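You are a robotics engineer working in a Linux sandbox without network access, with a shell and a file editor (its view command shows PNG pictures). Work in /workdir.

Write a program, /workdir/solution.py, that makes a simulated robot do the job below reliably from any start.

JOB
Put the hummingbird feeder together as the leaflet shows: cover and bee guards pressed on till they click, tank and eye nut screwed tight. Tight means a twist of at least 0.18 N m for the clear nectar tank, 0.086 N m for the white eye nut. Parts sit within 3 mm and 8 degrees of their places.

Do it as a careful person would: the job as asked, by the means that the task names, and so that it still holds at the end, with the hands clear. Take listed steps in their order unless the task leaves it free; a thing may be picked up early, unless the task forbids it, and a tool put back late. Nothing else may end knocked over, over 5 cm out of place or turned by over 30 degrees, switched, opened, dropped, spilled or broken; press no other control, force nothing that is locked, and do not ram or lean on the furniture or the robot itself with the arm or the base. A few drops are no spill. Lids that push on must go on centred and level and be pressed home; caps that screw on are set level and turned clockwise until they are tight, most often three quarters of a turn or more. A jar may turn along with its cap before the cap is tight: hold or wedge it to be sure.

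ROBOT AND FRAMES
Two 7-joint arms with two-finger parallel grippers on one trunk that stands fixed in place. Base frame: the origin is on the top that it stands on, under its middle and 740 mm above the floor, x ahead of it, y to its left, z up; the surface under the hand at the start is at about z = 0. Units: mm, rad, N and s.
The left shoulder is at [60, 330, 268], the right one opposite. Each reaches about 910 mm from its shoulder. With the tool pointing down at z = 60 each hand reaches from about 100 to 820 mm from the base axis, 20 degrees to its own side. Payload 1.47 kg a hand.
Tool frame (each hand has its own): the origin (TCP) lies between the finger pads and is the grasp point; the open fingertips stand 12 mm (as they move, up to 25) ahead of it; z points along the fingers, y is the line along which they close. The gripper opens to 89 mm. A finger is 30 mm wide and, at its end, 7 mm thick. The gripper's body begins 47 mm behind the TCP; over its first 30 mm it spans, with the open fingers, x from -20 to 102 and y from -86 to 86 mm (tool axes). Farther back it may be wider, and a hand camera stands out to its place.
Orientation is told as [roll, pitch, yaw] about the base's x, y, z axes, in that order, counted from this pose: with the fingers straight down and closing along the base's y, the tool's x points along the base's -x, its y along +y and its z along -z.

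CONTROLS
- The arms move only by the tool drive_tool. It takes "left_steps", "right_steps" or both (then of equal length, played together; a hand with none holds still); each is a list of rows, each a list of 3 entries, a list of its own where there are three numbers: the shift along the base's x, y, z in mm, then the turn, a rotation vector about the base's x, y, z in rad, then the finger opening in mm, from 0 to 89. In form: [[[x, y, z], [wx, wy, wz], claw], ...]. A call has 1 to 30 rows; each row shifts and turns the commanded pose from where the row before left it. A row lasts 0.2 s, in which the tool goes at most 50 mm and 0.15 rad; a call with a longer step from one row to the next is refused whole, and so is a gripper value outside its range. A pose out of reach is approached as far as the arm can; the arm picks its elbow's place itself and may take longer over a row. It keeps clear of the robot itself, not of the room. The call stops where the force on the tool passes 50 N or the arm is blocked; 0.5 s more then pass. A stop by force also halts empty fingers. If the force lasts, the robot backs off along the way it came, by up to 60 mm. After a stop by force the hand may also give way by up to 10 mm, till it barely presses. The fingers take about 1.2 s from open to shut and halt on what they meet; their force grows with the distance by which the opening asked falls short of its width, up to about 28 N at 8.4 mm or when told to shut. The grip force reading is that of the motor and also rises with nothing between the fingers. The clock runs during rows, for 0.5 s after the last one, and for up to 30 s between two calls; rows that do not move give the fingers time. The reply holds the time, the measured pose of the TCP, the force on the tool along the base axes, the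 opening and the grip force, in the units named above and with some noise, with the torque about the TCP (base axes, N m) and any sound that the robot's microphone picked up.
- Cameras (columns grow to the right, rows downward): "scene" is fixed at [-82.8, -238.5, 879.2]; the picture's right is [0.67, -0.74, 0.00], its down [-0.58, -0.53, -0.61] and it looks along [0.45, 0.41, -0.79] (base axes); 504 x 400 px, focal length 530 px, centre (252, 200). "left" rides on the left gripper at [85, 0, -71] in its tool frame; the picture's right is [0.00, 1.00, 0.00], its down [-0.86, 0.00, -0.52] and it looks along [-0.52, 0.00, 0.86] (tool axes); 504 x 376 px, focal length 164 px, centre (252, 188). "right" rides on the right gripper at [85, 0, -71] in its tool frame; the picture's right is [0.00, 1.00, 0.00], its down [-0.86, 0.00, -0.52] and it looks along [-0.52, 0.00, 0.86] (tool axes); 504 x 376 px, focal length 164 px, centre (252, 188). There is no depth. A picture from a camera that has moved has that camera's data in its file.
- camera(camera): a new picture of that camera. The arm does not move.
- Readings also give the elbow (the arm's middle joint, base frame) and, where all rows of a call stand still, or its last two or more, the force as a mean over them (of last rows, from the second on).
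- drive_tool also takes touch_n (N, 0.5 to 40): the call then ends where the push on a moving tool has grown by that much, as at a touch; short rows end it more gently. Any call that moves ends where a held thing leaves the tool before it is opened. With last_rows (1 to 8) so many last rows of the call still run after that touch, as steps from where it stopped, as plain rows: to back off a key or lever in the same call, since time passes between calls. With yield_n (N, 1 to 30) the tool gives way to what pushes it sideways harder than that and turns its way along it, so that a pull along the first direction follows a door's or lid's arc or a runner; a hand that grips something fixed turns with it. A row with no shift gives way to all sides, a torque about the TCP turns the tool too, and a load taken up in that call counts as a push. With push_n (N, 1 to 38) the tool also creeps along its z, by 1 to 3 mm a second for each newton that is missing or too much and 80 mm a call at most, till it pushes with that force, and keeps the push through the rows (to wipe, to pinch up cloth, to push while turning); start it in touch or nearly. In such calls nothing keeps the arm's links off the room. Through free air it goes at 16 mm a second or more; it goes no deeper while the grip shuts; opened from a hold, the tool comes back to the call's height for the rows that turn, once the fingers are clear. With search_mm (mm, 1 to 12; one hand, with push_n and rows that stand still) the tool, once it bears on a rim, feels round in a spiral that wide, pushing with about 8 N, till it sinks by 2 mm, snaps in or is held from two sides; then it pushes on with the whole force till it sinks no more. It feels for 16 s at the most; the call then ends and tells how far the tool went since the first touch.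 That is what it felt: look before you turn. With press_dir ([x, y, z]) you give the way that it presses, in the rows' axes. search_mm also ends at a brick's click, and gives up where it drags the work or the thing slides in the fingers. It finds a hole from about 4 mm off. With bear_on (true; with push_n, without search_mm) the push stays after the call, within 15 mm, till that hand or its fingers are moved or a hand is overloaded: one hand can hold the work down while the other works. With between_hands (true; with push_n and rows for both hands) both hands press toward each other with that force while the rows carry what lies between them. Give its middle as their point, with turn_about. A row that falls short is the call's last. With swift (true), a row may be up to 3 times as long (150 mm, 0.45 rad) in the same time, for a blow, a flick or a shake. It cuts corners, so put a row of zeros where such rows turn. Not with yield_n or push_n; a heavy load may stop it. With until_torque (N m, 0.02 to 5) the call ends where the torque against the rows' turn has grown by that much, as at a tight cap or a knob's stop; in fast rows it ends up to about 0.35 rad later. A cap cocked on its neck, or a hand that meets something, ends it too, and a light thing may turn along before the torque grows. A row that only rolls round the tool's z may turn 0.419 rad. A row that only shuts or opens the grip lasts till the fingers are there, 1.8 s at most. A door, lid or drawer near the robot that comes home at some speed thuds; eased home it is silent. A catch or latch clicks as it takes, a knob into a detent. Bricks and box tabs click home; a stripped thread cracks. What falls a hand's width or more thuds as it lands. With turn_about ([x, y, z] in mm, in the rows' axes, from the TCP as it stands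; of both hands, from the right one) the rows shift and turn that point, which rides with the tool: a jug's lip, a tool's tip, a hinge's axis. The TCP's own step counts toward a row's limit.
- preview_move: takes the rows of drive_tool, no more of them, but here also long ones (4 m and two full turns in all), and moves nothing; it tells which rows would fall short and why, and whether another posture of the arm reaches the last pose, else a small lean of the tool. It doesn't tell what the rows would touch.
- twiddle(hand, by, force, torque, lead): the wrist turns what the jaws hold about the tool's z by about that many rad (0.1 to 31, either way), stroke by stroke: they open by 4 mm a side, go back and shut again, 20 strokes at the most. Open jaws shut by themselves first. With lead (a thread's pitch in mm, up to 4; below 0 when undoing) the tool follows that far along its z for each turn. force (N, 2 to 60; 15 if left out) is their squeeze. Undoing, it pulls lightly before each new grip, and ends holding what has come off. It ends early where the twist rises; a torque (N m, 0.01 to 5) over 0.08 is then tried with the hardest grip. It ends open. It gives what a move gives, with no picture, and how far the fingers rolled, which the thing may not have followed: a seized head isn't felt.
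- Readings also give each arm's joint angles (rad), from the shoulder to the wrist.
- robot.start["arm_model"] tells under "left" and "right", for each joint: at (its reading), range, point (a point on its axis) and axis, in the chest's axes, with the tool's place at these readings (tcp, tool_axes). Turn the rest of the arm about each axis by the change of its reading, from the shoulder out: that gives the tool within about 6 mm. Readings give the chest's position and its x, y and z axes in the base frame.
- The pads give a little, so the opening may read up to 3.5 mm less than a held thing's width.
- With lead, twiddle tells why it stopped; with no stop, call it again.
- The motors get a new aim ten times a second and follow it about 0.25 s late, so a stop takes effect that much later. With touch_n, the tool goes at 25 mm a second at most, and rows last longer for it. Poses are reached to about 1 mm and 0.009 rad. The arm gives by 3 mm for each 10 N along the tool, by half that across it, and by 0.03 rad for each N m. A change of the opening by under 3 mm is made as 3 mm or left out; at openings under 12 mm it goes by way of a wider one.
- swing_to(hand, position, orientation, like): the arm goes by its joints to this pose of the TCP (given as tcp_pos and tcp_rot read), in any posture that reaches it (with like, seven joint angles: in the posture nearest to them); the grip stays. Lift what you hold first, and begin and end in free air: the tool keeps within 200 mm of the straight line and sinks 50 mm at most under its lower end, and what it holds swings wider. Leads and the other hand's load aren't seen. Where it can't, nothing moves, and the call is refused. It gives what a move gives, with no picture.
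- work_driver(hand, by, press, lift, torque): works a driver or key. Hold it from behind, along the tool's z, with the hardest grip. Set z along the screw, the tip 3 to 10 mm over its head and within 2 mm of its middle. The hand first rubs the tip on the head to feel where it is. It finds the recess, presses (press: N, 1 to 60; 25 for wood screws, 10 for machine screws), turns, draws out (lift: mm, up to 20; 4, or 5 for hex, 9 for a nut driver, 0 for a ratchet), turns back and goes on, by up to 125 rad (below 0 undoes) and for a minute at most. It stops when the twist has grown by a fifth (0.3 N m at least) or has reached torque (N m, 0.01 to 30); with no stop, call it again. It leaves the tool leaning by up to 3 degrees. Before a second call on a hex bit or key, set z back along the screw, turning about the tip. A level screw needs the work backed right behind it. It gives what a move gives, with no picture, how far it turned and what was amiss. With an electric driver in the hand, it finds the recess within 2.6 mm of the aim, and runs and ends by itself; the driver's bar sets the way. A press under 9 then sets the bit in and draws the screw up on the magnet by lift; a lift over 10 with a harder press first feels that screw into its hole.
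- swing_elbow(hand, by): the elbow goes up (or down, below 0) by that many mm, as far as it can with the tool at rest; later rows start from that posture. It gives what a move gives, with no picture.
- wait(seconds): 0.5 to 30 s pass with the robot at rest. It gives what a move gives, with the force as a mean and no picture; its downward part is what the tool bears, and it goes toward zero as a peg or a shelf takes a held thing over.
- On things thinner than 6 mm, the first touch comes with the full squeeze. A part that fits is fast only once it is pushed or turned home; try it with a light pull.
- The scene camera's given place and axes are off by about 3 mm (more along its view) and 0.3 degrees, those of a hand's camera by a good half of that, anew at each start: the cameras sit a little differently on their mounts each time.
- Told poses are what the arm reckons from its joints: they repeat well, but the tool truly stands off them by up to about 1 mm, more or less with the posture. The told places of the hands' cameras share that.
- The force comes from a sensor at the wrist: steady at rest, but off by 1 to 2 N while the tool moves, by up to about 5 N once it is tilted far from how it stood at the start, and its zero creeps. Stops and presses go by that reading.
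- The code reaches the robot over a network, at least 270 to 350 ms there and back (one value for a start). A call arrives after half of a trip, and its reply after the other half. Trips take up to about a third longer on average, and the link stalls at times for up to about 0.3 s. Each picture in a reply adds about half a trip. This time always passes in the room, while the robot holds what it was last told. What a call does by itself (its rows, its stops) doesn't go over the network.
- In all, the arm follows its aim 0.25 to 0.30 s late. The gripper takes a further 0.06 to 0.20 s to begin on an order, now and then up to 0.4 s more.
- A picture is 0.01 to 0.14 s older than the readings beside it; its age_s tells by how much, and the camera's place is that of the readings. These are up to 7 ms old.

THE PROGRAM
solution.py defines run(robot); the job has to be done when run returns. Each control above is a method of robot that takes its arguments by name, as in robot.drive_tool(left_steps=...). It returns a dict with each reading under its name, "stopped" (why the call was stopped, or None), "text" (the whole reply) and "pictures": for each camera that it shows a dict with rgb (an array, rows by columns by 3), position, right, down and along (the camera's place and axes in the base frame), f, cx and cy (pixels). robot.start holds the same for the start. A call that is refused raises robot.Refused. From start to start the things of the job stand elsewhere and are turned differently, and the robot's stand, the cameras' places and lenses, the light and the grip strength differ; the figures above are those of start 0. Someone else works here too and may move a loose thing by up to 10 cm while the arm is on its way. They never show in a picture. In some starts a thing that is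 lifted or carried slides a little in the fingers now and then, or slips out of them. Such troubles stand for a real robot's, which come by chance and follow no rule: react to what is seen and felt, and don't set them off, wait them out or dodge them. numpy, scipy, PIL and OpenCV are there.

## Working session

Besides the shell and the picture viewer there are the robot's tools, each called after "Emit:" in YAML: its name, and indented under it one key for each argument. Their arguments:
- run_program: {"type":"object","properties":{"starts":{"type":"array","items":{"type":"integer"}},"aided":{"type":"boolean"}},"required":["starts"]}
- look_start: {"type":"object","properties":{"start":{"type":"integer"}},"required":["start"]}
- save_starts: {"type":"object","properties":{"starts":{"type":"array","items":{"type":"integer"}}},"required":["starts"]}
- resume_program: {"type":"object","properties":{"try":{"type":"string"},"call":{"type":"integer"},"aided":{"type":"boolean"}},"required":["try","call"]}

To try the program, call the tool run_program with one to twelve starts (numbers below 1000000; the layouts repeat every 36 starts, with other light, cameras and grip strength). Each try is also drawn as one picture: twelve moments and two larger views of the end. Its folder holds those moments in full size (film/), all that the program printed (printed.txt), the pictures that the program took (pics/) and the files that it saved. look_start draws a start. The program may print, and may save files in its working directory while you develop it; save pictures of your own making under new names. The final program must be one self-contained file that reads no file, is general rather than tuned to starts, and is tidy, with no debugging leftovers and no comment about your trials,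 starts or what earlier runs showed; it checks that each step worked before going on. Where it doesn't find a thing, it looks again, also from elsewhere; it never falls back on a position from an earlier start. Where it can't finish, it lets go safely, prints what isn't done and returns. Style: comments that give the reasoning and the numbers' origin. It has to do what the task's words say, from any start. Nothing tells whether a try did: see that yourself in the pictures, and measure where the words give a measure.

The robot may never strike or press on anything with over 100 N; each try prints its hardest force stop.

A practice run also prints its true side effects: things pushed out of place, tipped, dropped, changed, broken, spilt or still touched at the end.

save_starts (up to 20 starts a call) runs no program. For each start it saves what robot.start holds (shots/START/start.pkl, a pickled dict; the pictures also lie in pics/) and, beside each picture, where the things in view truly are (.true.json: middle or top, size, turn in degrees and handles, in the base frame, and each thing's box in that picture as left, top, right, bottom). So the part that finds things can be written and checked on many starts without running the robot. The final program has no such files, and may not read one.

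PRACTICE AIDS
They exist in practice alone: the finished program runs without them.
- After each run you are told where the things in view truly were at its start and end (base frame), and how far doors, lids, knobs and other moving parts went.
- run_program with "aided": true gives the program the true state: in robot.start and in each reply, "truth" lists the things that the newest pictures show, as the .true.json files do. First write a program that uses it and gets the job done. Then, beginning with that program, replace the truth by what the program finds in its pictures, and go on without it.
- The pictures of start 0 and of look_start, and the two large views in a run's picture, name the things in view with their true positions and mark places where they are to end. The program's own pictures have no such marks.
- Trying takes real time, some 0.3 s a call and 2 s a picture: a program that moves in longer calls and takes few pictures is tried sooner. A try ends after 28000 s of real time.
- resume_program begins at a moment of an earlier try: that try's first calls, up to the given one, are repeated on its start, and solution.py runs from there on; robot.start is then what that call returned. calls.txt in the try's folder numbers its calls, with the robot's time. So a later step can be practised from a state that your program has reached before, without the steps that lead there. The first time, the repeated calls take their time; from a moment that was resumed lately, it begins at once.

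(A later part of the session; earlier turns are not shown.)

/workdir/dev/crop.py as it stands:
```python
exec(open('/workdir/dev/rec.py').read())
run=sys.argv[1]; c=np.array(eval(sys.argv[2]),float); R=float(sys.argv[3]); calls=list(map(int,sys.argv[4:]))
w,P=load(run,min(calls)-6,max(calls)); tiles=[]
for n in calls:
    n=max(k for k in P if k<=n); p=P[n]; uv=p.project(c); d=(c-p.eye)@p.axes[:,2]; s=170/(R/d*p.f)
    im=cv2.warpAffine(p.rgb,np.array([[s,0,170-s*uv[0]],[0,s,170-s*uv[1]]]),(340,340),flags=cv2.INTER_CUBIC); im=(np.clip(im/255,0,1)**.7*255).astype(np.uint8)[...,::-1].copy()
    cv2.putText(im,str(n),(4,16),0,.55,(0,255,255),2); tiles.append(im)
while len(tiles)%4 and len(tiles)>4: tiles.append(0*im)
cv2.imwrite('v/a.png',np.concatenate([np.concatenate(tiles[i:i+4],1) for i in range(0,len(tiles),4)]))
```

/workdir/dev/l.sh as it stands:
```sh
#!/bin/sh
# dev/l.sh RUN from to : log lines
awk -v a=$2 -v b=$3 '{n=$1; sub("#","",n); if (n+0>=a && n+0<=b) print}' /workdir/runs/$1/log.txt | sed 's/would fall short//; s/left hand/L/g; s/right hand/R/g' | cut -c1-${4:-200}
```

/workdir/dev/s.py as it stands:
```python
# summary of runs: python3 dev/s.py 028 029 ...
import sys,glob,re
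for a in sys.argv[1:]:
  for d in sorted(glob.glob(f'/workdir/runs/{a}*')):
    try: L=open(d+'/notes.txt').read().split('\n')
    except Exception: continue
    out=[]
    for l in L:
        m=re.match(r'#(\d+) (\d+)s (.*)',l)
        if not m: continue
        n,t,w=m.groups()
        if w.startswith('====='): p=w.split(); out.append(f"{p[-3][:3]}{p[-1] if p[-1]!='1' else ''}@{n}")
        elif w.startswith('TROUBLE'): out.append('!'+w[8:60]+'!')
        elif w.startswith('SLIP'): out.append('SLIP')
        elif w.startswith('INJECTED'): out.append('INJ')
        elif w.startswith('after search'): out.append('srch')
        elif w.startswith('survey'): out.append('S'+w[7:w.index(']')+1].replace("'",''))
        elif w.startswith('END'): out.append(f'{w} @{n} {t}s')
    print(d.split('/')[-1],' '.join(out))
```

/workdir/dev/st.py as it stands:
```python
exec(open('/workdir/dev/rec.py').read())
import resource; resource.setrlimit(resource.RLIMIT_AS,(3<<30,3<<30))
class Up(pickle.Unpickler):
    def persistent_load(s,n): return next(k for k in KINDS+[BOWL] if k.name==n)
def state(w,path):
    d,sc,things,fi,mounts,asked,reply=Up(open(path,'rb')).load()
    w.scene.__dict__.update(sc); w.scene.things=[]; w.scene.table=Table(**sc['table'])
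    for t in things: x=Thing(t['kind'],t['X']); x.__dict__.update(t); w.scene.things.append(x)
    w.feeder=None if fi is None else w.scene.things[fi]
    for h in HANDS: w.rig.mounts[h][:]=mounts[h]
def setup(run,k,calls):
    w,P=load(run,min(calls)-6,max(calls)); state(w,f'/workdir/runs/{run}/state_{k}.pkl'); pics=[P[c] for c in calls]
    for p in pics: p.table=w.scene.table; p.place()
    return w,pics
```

```bash
cd /workdir && python3 dev/s.py 055 | cut -c1-260; echo; cat /tmp/sim/one_18.txt | tail -30 | cut -c1-300; sed -n 60,180p dev/sim.py
```

```text
055_start63 S[] cov@49 per@94 per2@127 per@158 SLIP per2@247 per@275 per@305 flo@342 flo@371 flo@417 flo@447 gua@479 gua@524 gua@560 gua@591 tan@630 tan2@663 tan3@692 hat@754 moa@788 nut@815 nut2@861 END [] @995 2188s
055_start64 S[] cov@47 per@103 per@132 per@163 per@198 flo@233 flo@261 flo@290 flo@317 gua@348 gua@379 gua@425 gua@466 tan@512 tan2@566 hat@628 moa@663 nut@696 nut2@722 END [] @855 1848s
055_start65 S[] cov@49 per@99 per@129 per@159 per@189 flo@218 flo@250 flo@279 flo@316 gua@349 gua@414 gua@442 gua@485 tan@519 tan2@550 hat@612 moa@647 nut@677 nut2@705 nut3@737 END [] @917 2186s
055_start66 S[] cov@47 SLIP SLIP per@146 per@175 per@206 per@259 flo@292 flo@322 flo@352 flo@389 gua@423 gua@455 gua@488 gua@519 tan@551 hat@616 SLIP moa@657 nut@686 nut2@719 nut3@748 SLIP nut4@785 END [] @927 2070s
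055_start67 S[] cov@47 per@104 per@132 per@166 per2@206 per@236 per2@280 flo@314 flo@345 flo@381 flo@413 gua@442 gua@477 gua@525 gua@568 tan@602 tan2@660 hat@721 moa@757 nut@784 nut2@812 END [] @940 2145s
055_start90 S[] cov@47 !the grip on the cover failed! cov2@79 per@120 per@148 per@175 per@206 !the grip on the perch failed! per2@225 !the grip on the perch failed! per3@243 !the grip on the perch failed! per4@277 !the grip on the perch failed! per5@292 SLIP p

The tank is screwed on with 0.00 N m.
The eye nut is screwed on with 0.38 N m.
18 71 DONE 919 calls 155s aside 2 | ['drop perch', 'moved perch [182.  94.  13.]', 'drop perch', 'HIT 199 right -6.25 50.00', 'HIT 201 right -3.49 50.00', 'drop perch', 'drop flower', 'HIT 450 left -1.56 50.00'] ['the perch has slipped out', 'the grip on the perch failed', 'the perch has slipped out
        g=min(g,(box_distances(fb,apply(inv(T),bd[:,:3]))-bd[:,3]).min()-8)
        for a2 in ARMS.values():
            if norm((T[:3,3]-a2.shoulder)[:2])<200 and box_distances(fb,apply(inv(T),FOOT.cloud+a2.shoulder*(1,1,0))).min()<0: return None,'foot'
        if g<7*math.sin(T[:3,3].sum()/40+5*T[0,0]+SEED): return None,'self'
        return q,''
    def walk(s,h,rows,real):
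        T,q=s.T[h],s.q[h]
        for n,(d,w,op) in enumerate(rows):
            if real and (norm(d)>50 or norm(w)>(.419 if abs(unit(w)@T[:3,2])>.99 else .15)): event('LONG ROW',norm(d),norm(w))
            m=max(1,math.ceil(max(norm(d)/(16 if real else 30),norm(w)/.14)))
            for _ in range(m*(norm(d)+norm(w)>0)):
                U=pose(T[:3,3]+np.array(d)/m,rot(np.array(w)/m)@T[:3,:3]); q2,why=s.solve(h,U,q)
                if q2 is None: return f'would fall short row {n+1} {why}'
                T,q=U,q2
                if real: s.T[h],s.q[h]=T,q; s.carry(h); s.hits(h)
            if real: s.grip(h,op)
        return 'every row is in reach'
    def carry(s,h):
        if s.held and s.held[0]==h: s.held[1].X=s.T[h]@s.held[2]
    def hits(s,h):
        if s.quiet or (SEATING[0] and TARGET[0] and TARGET[0].kind is TANK and norm(s.T[h][:2,3]-TARGET[0].X[:2,3])<10): return
        t=s.held[1] if s.held and s.held[0]==h else None
        r=Room(ARMS[h],MAST,[u for u in TRUE if u is not t],None); g=r.gap(s.T[h],hand_boxes(s.op[h]))
        r2=Room(ARMS[h],MAST,[],LEAF); g2=r2.gap(s.T[h],hand_boxes(s.op[h]))+10
        if min(g,g2,lowest(s.T[h],hand_boxes(s.op[h])))<-.5 and not(EV and EV[-1].startswith(f'HIT {NC[0]+1} ')): event('HIT',NC[0]+1,h,g,g2)
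    def grip(s,h,op):
        if s.held and s.held[0]==h:
            if op>s.op[h]+2: s.release(); s.op[h]=op
        elif op==0 and s.op[h]>0:
            s.op[h]=0.
            for t in TRUE:
                c=apply(inv(s.T[h])@t.X,t.kind.cloud); c=c[(abs(c[:,0])<15.5)&(abs(c[:,1])<45)&(c[:,2]<tip_z(WIDTH[0]))&(c[:,2]>-25)]
                if len(c) and t is TARGET[0]: s.op[h]=WIDTH[0]-1; s.held=(h,t,inv(s.T[h])@t.X)
        else: s.op[h]=op
    def release(s,fall=False):
        t=s.held[1]; s.held=None
        if fall or not SEATING[0]:
            k=t.kind; d=k.settle(-t.X[2,:3]); R=rot(align(t.X[:3,:3]@d,-EZ))@t.X[:3,:3]; m=t.middle
            for n in range(200):
                p=m+(rng.normal(size=3)*(15+n) if fall else 0); X=pose(np.r_[p[:2]-(R@k.middle)[:2],(k.hull@d).max()],R)
                if fall and k.radius<35: X=k.lying(k.lies[rng.integers(len(k.lies))],rng.uniform(0,7),p)
                if not fall or room_for(k,X,t,1): break
            t.X=X
    def drive_tool(s,left_steps=None,right_steps=None,**o):
        h='left' if left_steps else 'right'; rows=left_steps or right_steps; assert len(rows)<=30
        txt=s.walk(h,rows,True)
        if 'short' in txt: event('SHORT',NC[0]+1,txt)
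        if s.held and len(rows)>8 and not s.quiet and not SEATING[0] and rng.random()<float(os.environ.get('DROP',0)) and s.held[1].kind.radius<35: event('drop',s.held[1].kind.name); s.release(True); s.op[h]=0.
        return s.reply()
    def preview_move(s,left_steps=None,right_steps=None):
        rows=left_steps or right_steps
        if len(rows)>30 or sum(norm(r[0]) for r in rows)>4000 or sum(norm(r[1]) for r in rows)>4*PI: event('PREVIEW REFUSED'); raise s.Refused('long')
        return dict(stopped=None,pictures={},text=s.walk('left' if left_steps else 'right',rows,False))
    def swing_elbow(s,hand,by):
        q=ARMS[hand].posture(s.T[hand])
        if q is not None and abs(q[4]-s.q[hand][4])<1.7: s.q[hand]=q
        return s.reply()
    def swing_to(s,hand,position,orientation,like): event('swing',NC[0]); s.q[hand]=np.array(like); s.T[hand]=pose(position,Rotation.from_euler('xyz',orientation).as_matrix()@DOWN); return s.reply()
    def wait(s,seconds): return s.reply()
    def camera(s,camera):
        if camera=='scene': return dict(stopped=None,text='taken',pictures=START['pictures'])
        T=s.T[camera]; R=T[:3,:3]
        return dict(stopped=None,text='taken',pictures={camera:dict(rgb=np.zeros((376,504,3),np.uint8),f=164,cx=252,cy=188,position=apply(T,CAMERA),right=R@(0,1,0),down=R@(-.856,0,-.517),along=R@(-.517,0,.856))})
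S=Sim(); WIDTH=[0]; TARGET=[None]; SEATING=[False]
def twin(t): return min((u for u in TRUE if u.kind is t.kind or (t.kind is BOWL and u.kind is COVER)),key=lambda u:norm(u.middle-t.middle))
def update(self,pictures,centre,half,target=None):
    def visible(t): return norm((t.middle-centre)[:2])<half+t.kind.radius and self.views(t.middle+.5*t.kind.radius*PROBES,pictures,[u for u in self.things if norm(u.middle-t.middle)>1])
    for t in list(self.things):
        if t.seat is None and t.kind is not BOWL and (v:=visible(t)):
            u=twin(t)
            if norm(u.middle-t.middle)>15 or (S.held and u is S.held[1]): self.things.remove(t)
            else: t.X,t.range=u.X.copy(),min(t.range,norm(v[0].eye-t.middle))
    for u in TRUE:
        if u.seat is None and not(S.held and u is S.held[1]) and not any(t.kind is u.kind and norm(t.middle-u.middle)<15 for t in self.things) and (v:=visible(u)):
            t=Thing(u.kind,u.X.copy()); t.rating,t.range=.9,norm(v[0].eye-u.middle); self.things.append(t)
Scene.update=update
Scene.chart_table=lambda self,p:setattr(self,'table',Table(LEAF,np.array([-635,YL]),np.array([215,YH])))
find_leaflet=lambda pictures:LEAF
Watcher.follow_load=lambda self,p:None
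Watcher.measure_feeder=lambda self,p:True
fit=lambda kind,X,*a,**k:(X,1.0)
match=lambda kind,g,*a:[(1.0,g[0])]
Scene.masks=lambda *a:[]
save_state=lambda b:None
_take=Builder.take
def take(self,thing,plan):
    TARGET[0]=u=twin(thing); WIDTH[0]=plan.width; SEATING[0]=False
    if S.dist<int(os.environ.get('DIST',0)) and rng.random()<.2:
        for _ in range(50):
            X=turned(shifted(u.X,level(rng.uniform(0,7))*rng.uniform(60,100)),EZ*rng.normal(),u.middle)
            X=shifted(turned(u.X,EZ*rng.normal(),u.middle),level(rng.uniform(0,7))*rng.uniform(60,100))
            if room_for(u.kind,X,u): u.X=X; S.dist+=1; event('moved',u.kind.name,u.middle.round()); TARGET[0]=None; break
    return _take(self,thing,plan)
Builder.take=take
def lower(self,T,below,force): self.rig.drive(self.load.hand,[T]); return True
Builder.lower=lower
_slide=Builder.slide_in
def slide(self,step,T):
    SEATING[0]=True; r=_slide(self,step,T); TARGET[0].seat=1
    if step.kind is COVER: next(t for t in TRUE if t.kind is BASIN).seat=1
    return r
Builder.slide_in=slide
Builder.clicked=lambda self:True; Builder.caught=lambda self:True
_tw=[0]
def twist(self,hand): _tw[0]+=1; return 0. if _tw[0]%7 else .5
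Rig.twist=twist
def note2(self,*w):
    note(self,*w)
    if w[0]=='DRAW':
        u=next(t for t in TRUE if t.kind is BASIN); u.X=shifted(u.X,-w[1]*LEAF[:3,0]); EV.append('draw')
    if w[0]=='PUSH':
        u=min((t for t in TRUE if t.kind.name==w[1]),key=lambda t:norm(t.middle-w[3][:3,3])); u.X=shifted(u.X,w[4]); EV.append('drag '+w[1])
Watcher.note=note2
Scene.overlap=lambda *a:1.0
b=Builder(S); t0=time.time()
try:
    b.prepare() if os.environ.get('NB') else b.build()
except Exception: traceback.print_exc()
T_=[l.split('TROUBLE')[1].strip() for l in open('notes.txt') if 'TROUBLE' in l]
print(N,SEED,'DONE' if not b.next_step() else 'FAILED '+b.next_step().kind.name,f'{NC[0]} calls {time.time()-t0:.0f}s aside',len(b.aside),'|',EV[:8],T_[:8])
if os.environ.get('X'): exec(os.environ['X'])
```

View /workdir/runs/055_start63/film.png

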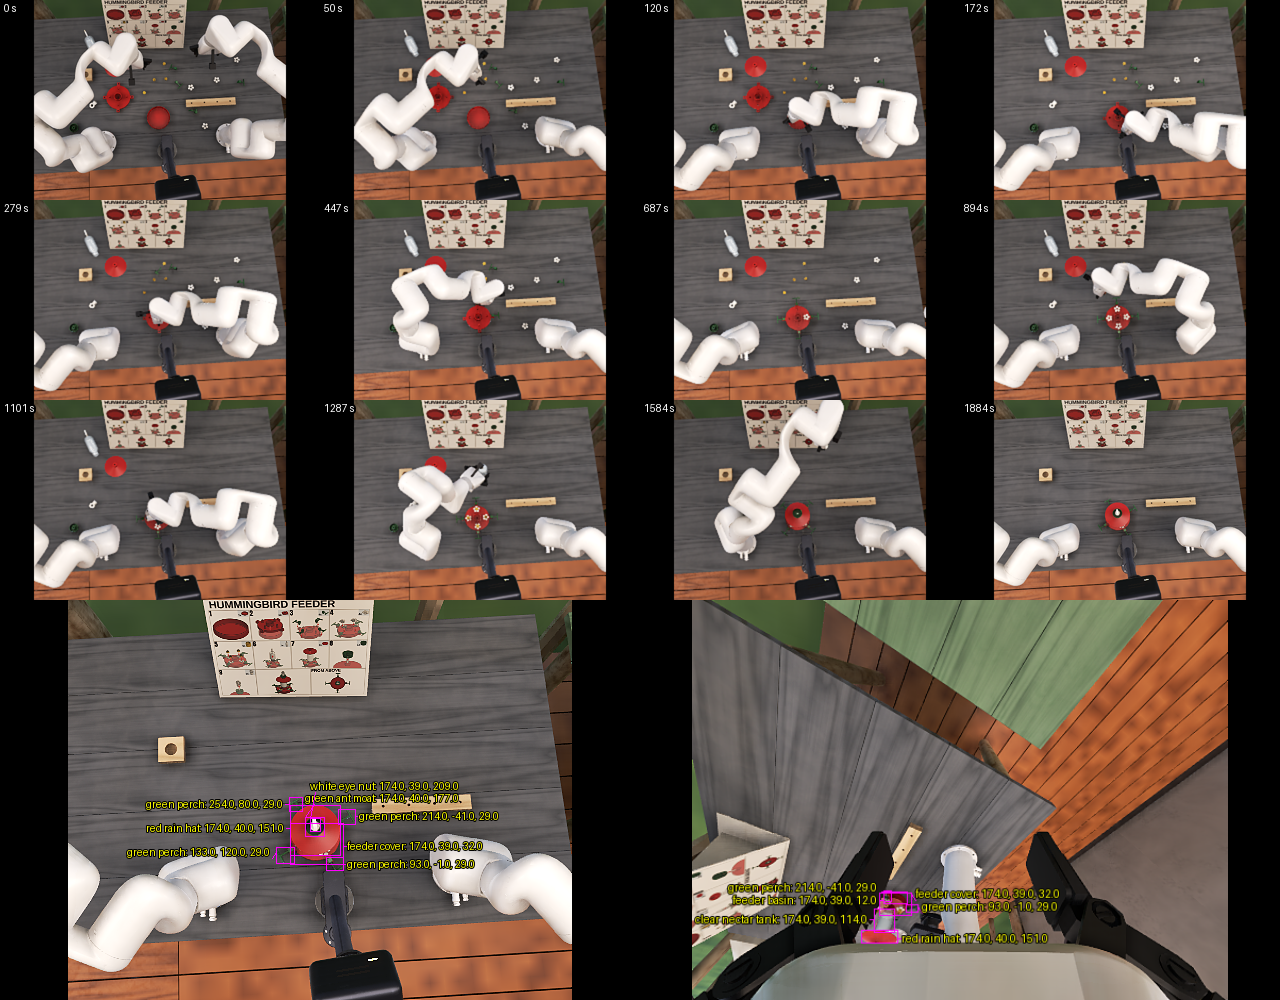

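```bash
cd /workdir && python3 dev/s.py 055 | tail -1; grep -n "" runs/055_start90/notes.txt | sed -n 1,140p | cut -c1-240
```

```text
055_start90 S[] cov@47 !the grip on the cover failed! cov2@79 per@120 per@148 per@175 per@206 !the grip on the perch failed! per2@225 !the grip on the perch failed! per3@243 !the grip on the perch failed! per4@277 !the grip on the perch failed! per5@292 SLIP per6@363 flo@393 flo@423 flo@453 flo@479 gua@515 gua@556 gua@587 gua@619 tan@652 SLIP tan2@681 hat@740 moa@772 nut@804 nut2@829 END [] @983 2183s
1:#47 91s survey [] bar0:0.79 blo0:0.68 hat0:0.88 cov0:0.82 bas0:0.70 flo0:0.61 flo0:0.60 flo0:0.57 nut1:0.54 flo0:0.48 tan1:0.68 per0:0.68 moa0:0.66 per0:0.61 per0:0.53 per3:0.42 gua0:0.74 gua0:0.68 gua0:0.59 gua0:0.53
2:#47 91s ===== cover try 1
3:#47 94s plan cover [265.8 333.3   0.3] yaw 20.7 tilt 0.2 right Seat cost 0.70 w 42.0 lean 8>8 to [375. 131.  17.]
4:#63 116s mount right [-1.13 -0.48  0.88  0.93 -1.11  5.81] 0.87 5 [374.2 131.5  -0. ] yaw 0.5 tilt 0.1
5:#63 116s plan cover [265.8 333.3   0.3] yaw 20.7 tilt 0.2 right Seat cost 0.40 w 42.0 lean 8>8 to [375. 131.  17.]
6:#68 121s inspect cover True [265.2 334.3   0.1] yaw 20.6 tilt 0.0  20
7:#68 122s plan cover [265.2 334.3   0.1] yaw 20.6 tilt 0.0 right Seat cost 0.40 w 42.0 lean 7>8 to [373. 133.  16.]
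8:#79 133s TROUBLE the grip on the cover failed
9:#79 133s ===== cover try 2
10:#79 133s plan cover [265.2 334.3   0.1] yaw 20.6 tilt 0.0 right Seat cost 0.45 w 42.0 lean 7>8 to [373. 133.  16.]
11:#84 140s inspect cover False [265.2 334.3   0.1] yaw 20.6 tilt 0.0  20
12:#84 142s plan cover [207.5 260.3   0.2] yaw 16.7 tilt 0.1 right Seat cost 1.85 w 42.0 lean 8>8 to [373. 133.  16.]
13:#89 147s inspect cover True [207.7 260.2   0.2] yaw 16.7 tilt 0.1  20
14:#89 149s plan cover [207.7 260.2   0.2] yaw 16.7 tilt 0.1 right Seat cost 1.82 w 42.0 lean 8>8 to [373. 133.  16.]
15:#104 167s held cover [ 1.03 -0.37 -0.6 ] [-0.32 -0.   -0.23] moved 0.82 found 0.78 0.91
16:#108 178s touch cover [0.84 1.43 1.23]
17:#109 180s press 15 [ 0.6  1.2 -0.3] [-1.6 -3.1 14.5] []
18:#110 183s press 22 [ 0.8  1.5 -0.3] [-1.5 -3.8 20.3] []
19:#111 185s press 28 [ 0.8  1.6 -0.4] [-2.3 -3.8 26.9] []
20:#112 188s press 33 [ 0.6  0.9 -1.7] [-2.7 -3.2 30.3] ['snap']
21:#120 197s feeder covered basin [375.  133.1  16. ] yaw -99.8 tilt 0.0 0.98 turn 0.00 0.98 [375.  133.1  16. ] yaw -99.8 tilt 0.0
22:#120 197s ===== perch try 1
23:#120 199s plan perch [255.5  98.3  11.9] yaw 160.7 tilt 20.3 right Seat cost 1.00 w 13.0 lean 20>0 to [388. 207.  28.]
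24:#126 206s inspect perch True [256.1  98.4  12. ] yaw 160.4 tilt 20.4  19
25:#126 206s plan perch [256.1  98.4  12. ] yaw 160.4 tilt 20.4 right Seat cost 1.00 w 13.0 lean 20>0 to [388. 207.  28.]
26:#138 220s held perch [-0.46 -0.44 -0.22] [ 0.16 -4.65 -0.04] moved 1.28 found 0.78 0.83
27:#138 220s feeder covered basin [375.4 133.3  16. ] yaw -99.9 tilt 0.0 0.96 turn 0.00 0.96 [375.4 133.3  16. ] yaw -99.9 tilt 0.0
28:#141 229s touch perch [0.46 0.05 0.37]
29:#148 236s feeder covered basin [375.6 134.   16. ] yaw -100.1 tilt 0.0 0.92 turn 0.00 0.92 [375.6 134.   16. ] yaw -100.1 tilt 0.0
30:#148 236s seated perch 0.99 0.63
31:#148 236s ===== perch try 1
32:#148 237s plan perch [521.4  79.3  11.9] yaw -131.8 tilt 20.4 right Seat cost 1.03 w 13.0 lean 20>0 to [362.  60.  28.]
33:#153 243s inspect perch True [522.3  79.2  11.7] yaw -131.5 tilt 19.9  19
34:#153 244s plan perch [522.3  79.2  11.7] yaw -131.5 tilt 19.9 right Seat cost 1.02 w 13.0 lean 20>0 to [362.  60.  28.]
35:#165 256s held perch [-1.69 -0.56  1.63] [ 0.75 -1.59  1.54] moved 0.75 found 0.63 0.63
36:#165 256s feeder covered basin [375.8 133.7  16. ] yaw -100.1 tilt 0.0 0.89 turn 0.00 0.89 [375.8 133.7  16. ] yaw -100.1 tilt 0.0
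37:#169 266s touch perch [ 0.26  0.98 -0.32]
38:#175 271s feeder covered basin [375.4 134.7  16. ] yaw -99.7 tilt 0.0 0.89 turn 0.00 0.89 [375.4 134.7  16. ] yaw -99.7 tilt 0.0
39:#175 271s seated perch 0.96 0.65
40:#175 271s ===== perch try 1
41:#175 273s plan perch [453.4 -63.8  12. ] yaw 28.6 tilt 20.5 right Seat cost 1.00 w 13.0 lean 20>0 to [449. 122.  28.]
42:#180 278s inspect perch True [453.2 -63.4  12. ] yaw 28.8 tilt 20.6  19
43:#180 278s plan perch [453.2 -63.4  12. ] yaw 28.8 tilt 20.6 right Seat cost 1.00 w 13.0 lean 21>0 to [449. 122.  28.]
44:#192 291s held perch [-0.91 -0.14  0.52] [ 0.13 -2.25  0.16] moved 0.68 found 0.76 0.82
45:#192 292s feeder covered basin [375.1 134.7  16. ] yaw -99.6 tilt 0.0 0.94 turn 0.00 0.94 [375.1 134.7  16. ] yaw -99.6 tilt 0.0
46:#199 303s touch perch [-0.13 -0.43  0.38]
47:#206 309s feeder covered basin [375.3 134.2  16. ] yaw -99.1 tilt 0.0 0.91 turn 0.00 0.91 [375.3 134.2  16. ] yaw -99.1 tilt 0.0
48:#206 309s seated perch 1.00 0.62
49:#206 310s ===== perch try 1
50:#206 313s plan perch [138.  -83.8   8.1] yaw 14.8 tilt 89.8 left Spot cost 5.98 w 5.2 lean 22>23 to [144. 693.   8.]
51:#216 329s inspect perch True [143.4 -86.    8.1] yaw 7.9 tilt 90.1  19
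52:#216 331s plan perch [143.4 -86.    8.1] yaw 7.9 tilt 90.1 left Spot cost 5.90 w 5.2 lean 25>54 to [ 93. 753.  19.]
53:#225 342s TROUBLE the grip on the perch failed
54:#225 342s ===== perch try 2
55:#225 345s plan perch [143.4 -86.    8.1] yaw 7.9 tilt 90.1 right Spot cost 5.91 w 5.2 lean 42>35 to [330. -90.  19.]
56:#235 366s inspect perch True [151.8 -84.9   8.3] yaw 5.1 tilt 90.7  19
57:#235 367s plan perch [151.8 -84.9   8.3] yaw 5.1 tilt 90.7 right Spot cost 5.75 w 5.2 lean 43>35 to [330. -90.  19.]
58:#243 377s TROUBLE the grip on the perch failed
59:#243 377s ===== perch try 3
60:#243 385s plan perch [151.8 -84.9   8.3] yaw 5.1 tilt 90.7 left Spot cost 6.06 w 5.2 lean 21>28 to [183. 753.   8.]
61:#253 406s inspect perch True [156.8 -95.4   7.6] yaw 3.2 tilt 70.9  19
62:#253 406s plan perch [156.8 -95.4   7.6] yaw 3.2 tilt 70.9 left Seat cost 5.24 w 5.2 lean 57>15 to [301. 146.  28.]
63:#268 420s mount left [-1.14 -0.49  1.14  2.07 -0.72 -0.13] 0.93 5 [375.3 133.7  16. ] yaw -99.2 tilt 0.0
64:#268 420s plan perch [156.8 -95.4   7.6] yaw 3.2 tilt 70.9 left Seat cost 4.94 w 5.2 lean 57>15 to [301. 146.  28.]
65:#277 432s TROUBLE the grip on the perch failed
66:#277 432s ===== perch try 4
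67:#277 433s plan perch [156.8 -95.4   7.6] yaw 3.2 tilt 70.9 left Seat cost 6.06 w 5.2 lean 50>23 to [301. 146.  28.]
68:#283 447s inspect perch True [163.4 -89.9   7.6] yaw -58.0 tilt 70.2  19
69:#283 447s plan perch [163.4 -89.9   7.6] yaw -58.0 tilt 70.2 left Seat cost 6.60 w 5.2 lean 43>30 to [301. 146.  28.]
70:#292 461s TROUBLE the grip on the perch failed
71:#292 461s ===== perch try 5
72:#292 467s plan perch [163.4 -89.9   7.6] yaw -58.0 tilt 70.2 left Spot cost 4.70 w 5.2 lean 20>54 to [ 97. 726.  18.]
73:#298 479s inspect perch True [ 162.9 -101.1    8.2] yaw -14.2 tilt 68.0  19
74:#298 479s plan perch [ 162.9 -101.1    8.2] yaw -14.2 tilt 68.0 left Seat cost 5.23 w 5.2 lean 55>22 to [301. 146.  28.]
75:#316 507s held perch [ 1.26 -0.11  0.28] [-0.48 -2.81  1.03] moved 1.39 found 0.70 0.70
76:#316 507s feeder covered basin [375.3 133.8  16. ] yaw -99.1 tilt 0.0 0.88 turn 0.00 0.88 [375.3 133.8  16. ] yaw -99.1 tilt 0.0
77:#324 522s pull -0.70
78:#331 529s held perch [-0.43 -0.19 -1.66] [-1.44  2.4   1.55] moved 2.14 found 0.57 0.74
79:#331 529s feeder covered basin [375.4 134.   16. ] yaw -99.3 tilt 0.0 0.88 turn 0.00 0.88 [375.4 134.   16. ] yaw -99.3 tilt 0.0
80:#337 543s pull -0.50
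81:#344 550s held perch [ 0.23 -0.16 -2.66] [-1.3   1.9   2.14] moved 2.56 found 0.46 0.72
82:#344 550s feeder covered basin [375.7 134.5  16. ] yaw -99.6 tilt 0.0 0.88 turn 0.00 0.88 [375.7 134.5  16. ] yaw -99.6 tilt 0.0
83:#351 564s pull -0.30
84:#358 576s held perch [-0.53 -0.17 -2.65] [-0.04  3.76  0.04] moved 3.10 found 0.50 0.85
85:#358 576s SLIP
86:#363 584s ===== perch try 6
87:#363 585s plan perch [135.8 666.1  15.9] yaw 73.6 tilt 18.4 left Seat cost 1.39 w 13.0 lean 18>0 to [302. 147.  28.]
88:#368 592s inspect perch True [138.6 668.1  12.2] yaw 76.5 tilt 20.7  19
89:#368 592s plan perch [138.6 668.1  12.2] yaw 76.5 tilt 20.7 left Seat cost 1.42 w 13.0 lean 21>0 to [302. 147.  28.]
90:#383 613s held perch [-1.01  0.12  2.86] [-0.34 -0.62 -0.11] moved 1.30 found 0.56 0.76
91:#383 613s feeder covered basin [375.9 134.8  16. ] yaw -99.5 tilt 0.0 0.94 turn 0.00 0.94 [375.9 134.8  16. ] yaw -99.5 tilt 0.0
92:#386 620s touch perch [ 0.49 -0.27  0.64]
93:#393 626s feeder covered basin [376.8 134.5  16. ] yaw -99.4 tilt 0.0 0.89 turn 0.00 0.89 [376.8 134.5  16. ] yaw -99.4 tilt 0.0
94:#393 627s seated perch 1.00 0.58
95:#393 627s ===== flower try 1
96:#393 627s plan flower [460.2  12.3   0. ] yaw 44.8 tilt 0.1 left Seat cost 0.62 w 32.4 lean 0>0 to [331. 142.  28.]
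97:#398 633s inspect flower True [460.5  12.1   0. ] yaw 45.0 tilt 0.1  19
98:#398 633s plan flower [460.5  12.1   0. ] yaw 45.0 tilt 0.1 left Seat cost 0.62 w 32.4 lean 0>0 to [331. 142.  28.]
99:#413 646s held flower [-0.18 -0.05  0.16] [ 0.58 -0.58 -0.06] moved 0.11 found 0.84 0.84
100:#413 646s feeder covered basin [377.  134.4  16. ] yaw -99.3 tilt 0.0 0.93 turn 0.00 0.93 [377.  134.4  16. ] yaw -99.3 tilt 0.0
101:#417 656s touch flower [ 0.54 -0.59  0.02]
102:#423 661s feeder covered basin [377.3 134.2  16. ] yaw -99.3 tilt 0.0 0.92 turn 0.00 0.92 [377.3 134.2  16. ] yaw -99.3 tilt 0.0
103:#423 661s seated flower 0.95 0.64
104:#423 661s ===== flower try 1
105:#423 662s plan flower [518.7 183.3   0. ] yaw 52.6 tilt 0.3 left Seat cost 0.73 w 32.4 lean 0>0 to [423. 127.  28.]
106:#428 667s inspect flower True [518.3 183.6   0. ] yaw 52.8 tilt 0.1  19
107:#428 667s plan flower [518.3 183.6   0. ] yaw 52.8 tilt 0.1 left Seat cost 0.73 w 32.4 lean 0>0 to [423. 127.  28.]
108:#439 681s held flower [ 0.04 -0.24 -1.18] [ 0.07 -0.41  0.19] moved 1.10 found 0.67 0.81
109:#439 681s feeder covered basin [377.5 134.2  16. ] yaw -99.1 tilt 0.0 0.91 turn 0.00 0.91 [377.5 134.2  16. ] yaw -99.1 tilt 0.0
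110:#446 694s touch flower [ 0.33 -0.64  0.01]
111:#453 701s feeder covered basin [377.2 134.3  16. ] yaw -99.4 tilt 0.0 0.90 turn 0.00 0.90 [377.2 134.3  16. ] yaw -99.4 tilt 0.0
112:#453 701s seated flower 0.94 0.76
113:#453 701s ===== flower try 1
114:#453 702s plan flower [ 532.9 -122.1    0. ] yaw -6.7 tilt 0.2 left Seat cost 0.63 w 32.4 lean 0>0 to [385. 180.  28.]
115:#458 706s inspect flower True [ 533.4 -122.6    0. ] yaw -6.4 tilt 0.2  19
116:#458 706s plan flower [ 533.4 -122.6    0. ] yaw -6.4 tilt 0.2 left Seat cost 0.63 w 32.4 lean 0>0 to [385. 180.  28.]
117:#470 719s held flower [-0.29  0.12  0.77] [-0.14 -0.49 -0.21] moved 0.46 found 0.70 0.72
118:#470 719s feeder covered basin [377. 134.  16.] yaw -99.4 tilt 0.0 0.93 turn 0.00 0.93 [377. 134.  16.] yaw -99.4 tilt 0.0
119:#473 727s touch flower [ 0.54 -0.19  0.13]
120:#479 732s feeder covered basin [377.2 134.   16. ] yaw -99.3 tilt 0.0 0.88 turn 0.00 0.88 [377.2 134.   16. ] yaw -99.3 tilt 0.0
121:#479 732s seated flower 0.93 0.66
122:#479 732s ===== flower try 1
123:#479 733s plan flower [ 127.1 -107.2    0. ] yaw -22.8 tilt 0.3 left Seat cost 0.64 w 32.4 lean 0>0 to [370.  89.  28.]
124:#484 737s inspect flower True [ 127.9 -105.8    0. ] yaw 49.5 tilt 0.2  19
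125:#484 737s plan flower [ 127.9 -105.8    0. ] yaw 49.5 tilt 0.2 left Seat cost 0.64 w 32.4 lean 0>0 to [370.  89.  28.]
126:#501 752s held flower [-1.04 -0.07  1.66] [ 0.07 -2.4  -0.09] moved 0.58 found 0.72 0.80
127:#501 752s feeder covered basin [377.2 133.9  16. ] yaw -99.5 tilt 0.0 0.91 turn 0.00 0.91 [377.2 133.9  16. ] yaw -99.5 tilt 0.0
128:#506 762s touch flower [ 0.79 -0.38 16.74]
129:#507 765s after push {} [ 1.39 -1.18 16.74]
130:#508 772s after push {'search_mm': 3} [ 1.89 -0.68 -0.26]
131:#515 778s feeder covered basin [378.8 132.2  16. ] yaw -98.8 tilt 0.0 0.88 turn 0.00 0.88 [378.8 132.2  16. ] yaw -98.8 tilt 0.0
132:#515 778s seated flower 0.96 0.70
133:#515 778s ===== bee guard try 1
134:#515 779s plan bee guard [297.9   2.8   0. ] yaw -15.6 tilt 0.1 left Seat cost 0.85 w 16.0 lean 0>0 to [424. 125.  39.]
135:#520 784s inspect bee guard True [298.9   2.    0.1] yaw -15.2 tilt 0.7  19
136:#520 784s plan bee guard [298.9   2.    0.1] yaw -15.2 tilt 0.7 left Seat cost 0.85 w 16.0 lean 1>0 to [424. 125.  39.]
137:#534 797s held bee guard [-2.61  0.28  3.28] [-0.37 -3.63 -0.34] moved 0.65 found 0.84 0.83
138:#534 797s feeder covered basin [378.6 132.   16. ] yaw -98.7 tilt 0.0 0.92 turn 0.00 0.92 [378.6 132.   16. ] yaw -98.7 tilt 0.0
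139:#538 807s touch bee guard [ 0.27 -0.29  1.59]
140:#539 810s press 15 [ 2.2 -1.  -0.5] [-3.4  2.  15. ] []
```

```bash
cd /workdir && dev/l.sh 055_start90 217 225 260; dev/l.sh 055_start90 236 243 260;  dev/l.sh 055_start90 270 277 260; dev/l.sh 055_start90 286 292 260; python3 dev/crop.py 055_start90 "(150,-88,12)" 60 213 216 232 235 250 253 281 283 296 298
```

```text
217 dri l 1  p [152.7, -81.3, 94.3] r [0.   0.   1.79] F [0.2, -0.1, -0.2] Tz 0.02 op 16.7 sw -5 q7 0.096 
218 pre l 
219 dri l 24  p [154.9, -66.8, 65.2] r [ 0.37 -0.24 -1.52] F [0.0, -0.3, -0.2] Tz 0.05 op 16.7 sw -3 q7 -2.241 
220 pre l 
221 dri l 1  p [153.7, -67.7, 65.5] r [ 0.37 -0.24 -1.53] F [0.3, 0.0, -0.4] Tz 0.04 op 16.7 sw -3 q7 -2.244 
222 dri l 1  p [154.6, -67.0, 65.2] r [ 0.38 -0.25 -1.52] F [0.0, -0.1, -0.2] Tz 0.05 op 16.7 sw -3 q7 -2.217 
223 dri l 5 {'touch_n': 5} p [161.1, -71.1, 51.3] r [ 0.37 -0.24 -1.53] F [0.3, -0.1, 0.3] Tz 0.04 op 16.7 sw -10 q7 -2.131 ['stopped in row 5 (L): touch']
224 dri l 1  p [161.1, -71.1, 51.3] r [ 0.37 -0.24 -1.53] F [0.4, -0.3, 0.2] Tz 0.05 op 16.7 sw -10 q7 -2.129 
225 dri l 1  p [155.1, -66.9, 64.8] r [ 0.37 -0.24 -1.53] F [0.2, -0.1, -0.5] Tz 0.02 op 16.7 sw -4 q7 -2.231 
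#225 342s TROUBLE the grip on the perch failed
#225 342s ===== perch try 2
#225 345s plan perch [143.4 -86.    8.1] yaw 7.9 tilt 90.1 right Spot cost 5.91 w 5.2 lean 42>35 to [330. -90.  19.]
236 dri r 1  p [157.3, -83.1, 94.3] r [ 0.01  0.   -0.45] F [0.6, -0.3, -0.2] Tz 0.0 op 17.7 sw 0 q7 -1.497 
237 pre r 
238 dri r 18  p [163.7, -57.1, 60.4] r [ 0.46 -0.62 -1.76] F [0.2, -0.1, -0.2] Tz 0.0 op 17.7 sw 6 q7 0.319 
239 pre r 
240 dri r 1  p [164.6, -58.0, 60.6] r [ 0.46 -0.62 -1.76] F [0.2, -0.4, -0.1] Tz 0.0 op 17.7 sw 6 q7 0.318 
241 dri r 5 {'touch_n': 5} p [168.4, -65.7, 52.5] r [ 0.47 -0.61 -1.77] F [0.1, -0.2, 0.5] Tz -0.01 op 17.7 sw 6 q7 0.335 ['stopped in row 5 (R): touch']
242 dri r 1  p [168.4, -65.6, 52.5] r [ 0.47 -0.61 -1.77] F [-0.4, 0.1, 2.5] Tz -0.04 op 17.7 sw 6 q7 0.335 
243 dri r 1  p [164.4, -58.1, 60.8] r [ 0.46 -0.62 -1.76] F [0.1, -0.2, -0.2] Tz 0.0 op 17.7 sw 6 q7 0.318 
#243 377s TROUBLE the grip on the perch failed
#243 377s ===== perch try 3
#243 385s plan perch [151.8 -84.9   8.3] yaw 5.1 tilt 90.7 left Spot cost 6.06 w 5.2 lean 21>28 to [183. 753.   8.]
270 pre l 
271 dri l 30  p [248.1, -27.0, 127.2] r [0.32 0.65 2.57] F [0.0, -0.2, -0.5] Tz 0.02 op 16.7 sw -5 q7 0.065 
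272 dri l 15  p [171.8, -70.5, 59.9] r [-0.55  0.89  1.19] F [0.4, -0.4, -0.2] Tz -0.03 op 16.7 sw 20 q7 -0.105 
273 pre l 
274 dri l 1  p [172.4, -69.7, 61.0] r [-0.53  0.88  1.2 ] F [-0.1, -0.5, -0.4] Tz 0.03 op 16.7 sw 19 q7 -0.106 
275 dri l 7 {'touch_n': 5} p [176.7, -85.2, 49.9] r [-0.53  0.88  1.2 ] F [0.4, 0.0, 1.0] Tz 0.03 op 16.7 sw 21 q7 -0.08 ['stopped in row 7 (L): touch']
276 dri l 1  p [176.5, -85.3, 49.9] r [-0.53  0.88  1.2 ] F [0.3, 0.0, 0.3] Tz 0.01 op 16.7 sw 21 q7 -0.08 
277 dri l 1  p [172.7, -70.0, 60.1] r [-0.55  0.88  1.19] F [0.1, -0.4, -0.3] Tz 0.02 op 16.7 sw 20 q7 -0.098 
#277 432s TROUBLE the grip on the perch failed
#277 432s ===== perch try 4
#277 433s plan perch [156.8 -95.4   7.6] yaw 3.2 tilt 70.9 left Seat cost 6.06 w 5.2 lean 50>23 to [301. 146.  28.]
286 dri l 30  p [252.4, 1.7, 258.2] r [-0.24 -0.03  1.18] F [0.2, -0.2, -0.5] Tz 0.02 op 17.7 sw -11 q7 -0.576 
287 dri l 22  p [160.2, -109.8, 62.6] r [-0.42 -0.64  0.82] F [0.3, -0.2, -0.1] Tz 0.08 op 17.7 sw 5 q7 -0.237 
288 pre l 
289 dri l 1  p [159.9, -110.3, 63.9] r [-0.42 -0.64  0.81] F [0.2, -0.2, -0.3] Tz 0.08 op 17.7 sw 5 q7 -0.243 
290 dri l 5 {'touch_n': 5} p [167.9, -109.1, 56.1] r [-0.42 -0.64  0.82] F [0.3, -0.2, -0.5] Tz 0.08 op 17.7 sw 5 q7 -0.232 ['stopped in row 5 (L): touch']
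291 dri l 1  p [167.8, -109.2, 56.2] r [-0.42 -0.64  0.82] F [0.2, -0.2, -0.4] Tz 0.07 op 17.7 sw 5 q7 -0.232 
292 dri l 1  p [160.4, -108.8, 63.8] r [-0.42 -0.64  0.82] F [0.2, -0.3, -0.5] Tz 0.07 op 17.7 sw 4 q7 -0.237 
#292 461s TROUBLE the grip on the perch failed
#292 461s ===== perch try 5
#292 467s plan perch [163.4 -89.9   7.6] yaw -58.0 tilt 70.2 left Spot cost 4.70 w 5.2 lean 20>54 to [ 97. 726.  18.]Traceback (most recent call last):
  File "/workdir/dev/crop.py", line 5, in <module>
    n=max(k for k in P if k<=n); p=P[n]; uv=p.project(c); d=(c-p.eye)@p.axes[:,2]; s=170/(R/d*p.f)
ValueError: max() iterable argument is empty
```

View /workdir/v/a.png

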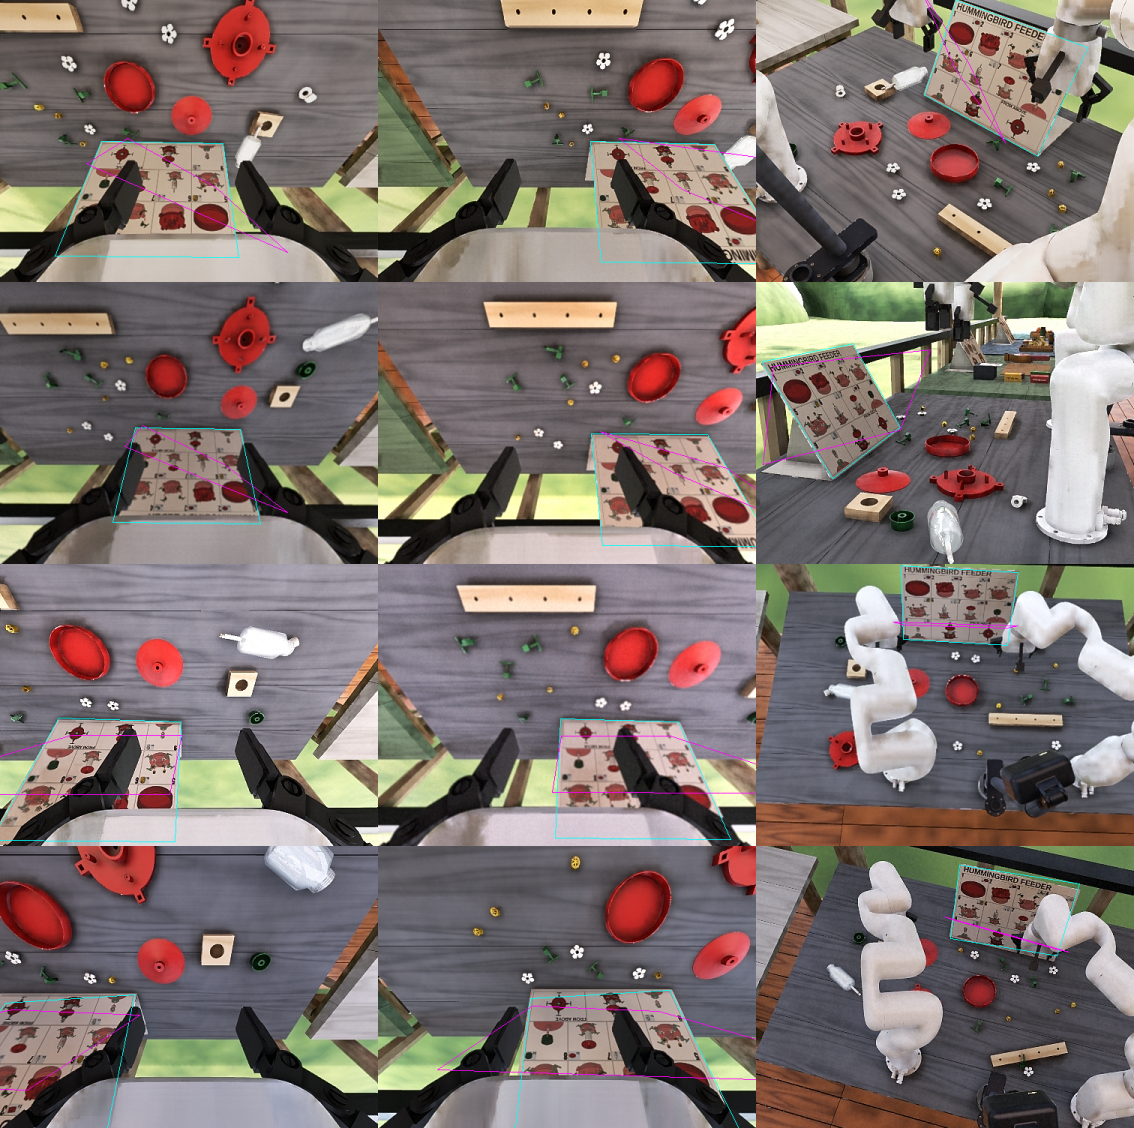

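```bash
cd /workdir && cat dev/crop.py; cat dev/again.py; ls runs/055_start90 | head -30
```

```text
exec(open('/workdir/dev/rec.py').read())
run=sys.argv[1]; c=np.array(eval(sys.argv[2]),float); R=float(sys.argv[3]); calls=list(map(int,sys.argv[4:]))
w,P=load(run,min(calls)-6,max(calls)); tiles=[]
for n in calls:
    n=max(k for k in P if k<=n); p=P[n]; uv=p.project(c); d=(c-p.eye)@p.axes[:,2]; s=170/(R/d*p.f)
    im=cv2.warpAffine(p.rgb,np.array([[s,0,170-s*uv[0]],[0,s,170-s*uv[1]]]),(340,340),flags=cv2.INTER_CUBIC); im=(np.clip(im/255,0,1)**.7*255).astype(np.uint8)[...,::-1].copy()
    cv2.putText(im,str(n),(4,16),0,.55,(0,255,255),2); tiles.append(im)
while len(tiles)%4 and len(tiles)>4: tiles.append(0*im)
cv2.imwrite('v/a.png',np.concatenate([np.concatenate(tiles[i:i+4],1) for i in range(0,len(tiles),4)]))
# b=again(run,K,upto): feeds the recorded replies from state K through the present code; stops before call upto+1, at a mismatch, or at the first Trouble after `upto`
exec(open('/workdir/dev/st.py').read())
class Halt(BaseException): pass
def fmt(w):
    if isinstance(w,np.ndarray) and w.shape==(4,4): return show(w)
    if isinstance(w,Plan): return f"{w.hand} {type(w.goal).__name__} cost {w.cost:.2f} w {w.width} lean {lean_of(w.pick)/DEG:.0f}>{lean_of(w.rest@w.G)/DEG:.0f} to {show(w.rest)}"
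    return f"{w:.2f}" if isinstance(w,(float,np.floating)) else str(w)
def builder(run,K):
    f=open(f'/workdir/runs/{run}/record.pkl','rb')
    class Robot:
        class Refused(Exception): pass
        start=unpack(pickle.load(f)); n=K; upto=K; halt=None
        def __getattr__(s,name):
            def g(**k):
                if s.n>=s.upto: raise Halt('end')
                c,r=pickle.load(f); s.n+=1
                if c!=name: raise Halt(f'mismatch at {s.n}: {name} vs {c}')
                if isinstance(r,str): raise s.Refused(r)
                return unpack(r)
            return g
    for _ in range(K): pickle.load(f)
    b=Builder(Robot()); d,sc,things,fi,mounts,asked,reply=Up(open(f'/workdir/runs/{run}/state_{K}.pkl','rb')).load()
    b.__dict__.update(d); state(b,f'/workdir/runs/{run}/state_{K}.pkl'); b.rig.asked=asked; b.rig.reply.update(reply)
    return b
def again(run,K,upto,talk=False):
    b=builder(run,K); R=b.rig.robot; R.upto=upto
    Watcher.note=(lambda s,*w:print('#',R.n,*map(fmt,w))) if talk else (lambda s,*w:None)
    call=Rig.call
    def c(self,control,**k):
        r=call(self,control,**k)
        if R.n>=upto: raise Halt('end')
        return r
    Rig.call=c
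    try:
        attempt(b.advance,b.next_step()); b.build()
    except Halt as e: print('halt',R.n,e)
    finally: Rig.call=call
    return b
calls.txt
film
film.png
log.txt
notes.txt
pics
printed.txt
record.pkl
solution.py
state_120.pkl
state_148.pkl
state_175.pkl
state_206.pkl
state_225.pkl
state_243.pkl
state_277.pkl
state_292.pkl
state_363.pkl
state_393.pkl
state_423.pkl
state_453.pkl
state_47.pkl
state_479.pkl
state_515.pkl
state_556.pkl
state_587.pkl
state_619.pkl
state_652.pkl
state_681.pkl
state_740.pkl
```

```bash
cd /workdir && cat dev/rec.py | head -40; grep -n " cam " runs/055_start90/log.txt | awk -F: '{print $2}' | awk '{printf "%s ", $1}' | cut -c1-700
```

```text
# load(run) -> rig, {call: Picture}
import os,glob,pickle,types,time,sys
os.environ['OMP_NUM_THREADS']='1'
for f in sorted(glob.glob('/workdir/src/*.py')): exec(compile(open(f).read(),f,'exec'))
np.set_printoptions(precision=2,suppress=True,linewidth=170)
def unpack(r):
    r=dict(r); r['pictures']={k:dict(v,rgb=cv2.imdecode(v['rgb'],1)) for k,v in r['pictures'].items()}; return r
def load(run,lo=0,hi=10**9):
    f=open(f'/workdir/runs/{run}/record.pkl','rb'); w=Watcher(types.SimpleNamespace(start=unpack(pickle.load(f)))); rig=w.rig; n=0; P={}
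    sh=rig.robot.start['pictures']
    if len(sh)==3: w.scene.leaflet=find_leaflet([rig.picture(h,sh[h]) for h in HANDS]+[Picture(sh['scene'],rig.shapes())])
    while n<hi:
        try: c,r=pickle.load(f)
        except EOFError: break
        n+=1
        if isinstance(r,str): continue
        rig.reply.update({k:v for k,v in r.items() if k!='pictures'})
        if c=='camera' and n>=lo:
            (h,s),=unpack(r)['pictures'].items(); P[n]=rig.picture(h,s) if h!='scene' else Picture(s,rig.shapes())
    return w,P
def show(X): return f"{X[:3,3].round(1)} yaw {heading(X[:3,0])/DEG:.0f} tilt {angle_between(X[:3,2],EZ)/DEG:.0f}"
def overlay(pics,items,path='v/a.png',size=300,zoom=1.3):
    tiles=[]; h=size//2
    for p in pics:
        kind,X=items[0]; c=p.project(apply(X,kind.middle)); d=(apply(X,kind.middle)-p.eye)@p.axes[:,2]; s=h/(max(kind.radius,22)/d*p.f*zoom)
        M=np.array([[s,0,h-s*c[0]],[0,s,h-s*c[1]]]); im=cv2.warpAffine(p.rgb,M,(size,size),flags=cv2.INTER_CUBIC); im=(np.clip(im/255,0,1)**.7*255).astype(np.uint8)
        for kind,X in items:
            _,uv,_,o=model_edges(kind,X,p,[],kind.creases)
            for (u,v),oo in zip(uv*s+M[:,2],o):
                if 0<=u<size-1 and 0<=v<size-1: im[int(v+.5),int(u+.5)]=(0,255,255) if oo else (255,0,255)
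        tiles.append(im)
    im=np.concatenate(tiles,1)[...,::-1]
    if path: cv2.imwrite(path,im)
    return im
def brief(S): return ' '.join(f"{t.kind.name.split()[-1][:3]}{t.kind.lie_of(t.X)[0]}:{t.rating:.2f}" for t in S.things)
1 2 3 12 15 18 21 25 28 32 35 38 41 44 47 50 53 56 59 63 66 68 82 84 87 89 102 104 118 120 123 126 136 138 146 148 151 153 163 165 173 175 178 180 190 192 204 206 214 216 233 235 250 253 256 259 262 265 268 281 283 295 298 313 316 328 331 341 344 355 358 366 368 381 383 391 393 396 398 411 413 421 423 426 428 437 439 451 453 456 458 468 470 477 479 482 484 499 501 513 515 518 520 532 534 554 556 559 561 572 574 585 587 590 592 601 603 617 619 622 624 637 639 650 652 655 657 672 675 684 686 697 699 738 740 743 745 758 760 770 772 775 777 788 790 802 804 807 810 819 821 832 834 846 848 978 980 
```

```bash
cd /workdir && python3 dev/crop.py 055_start90 "(155,-88,12)" 60 214 216 233 235 250 253 281 283 295 298
```

```text
(no output)
```

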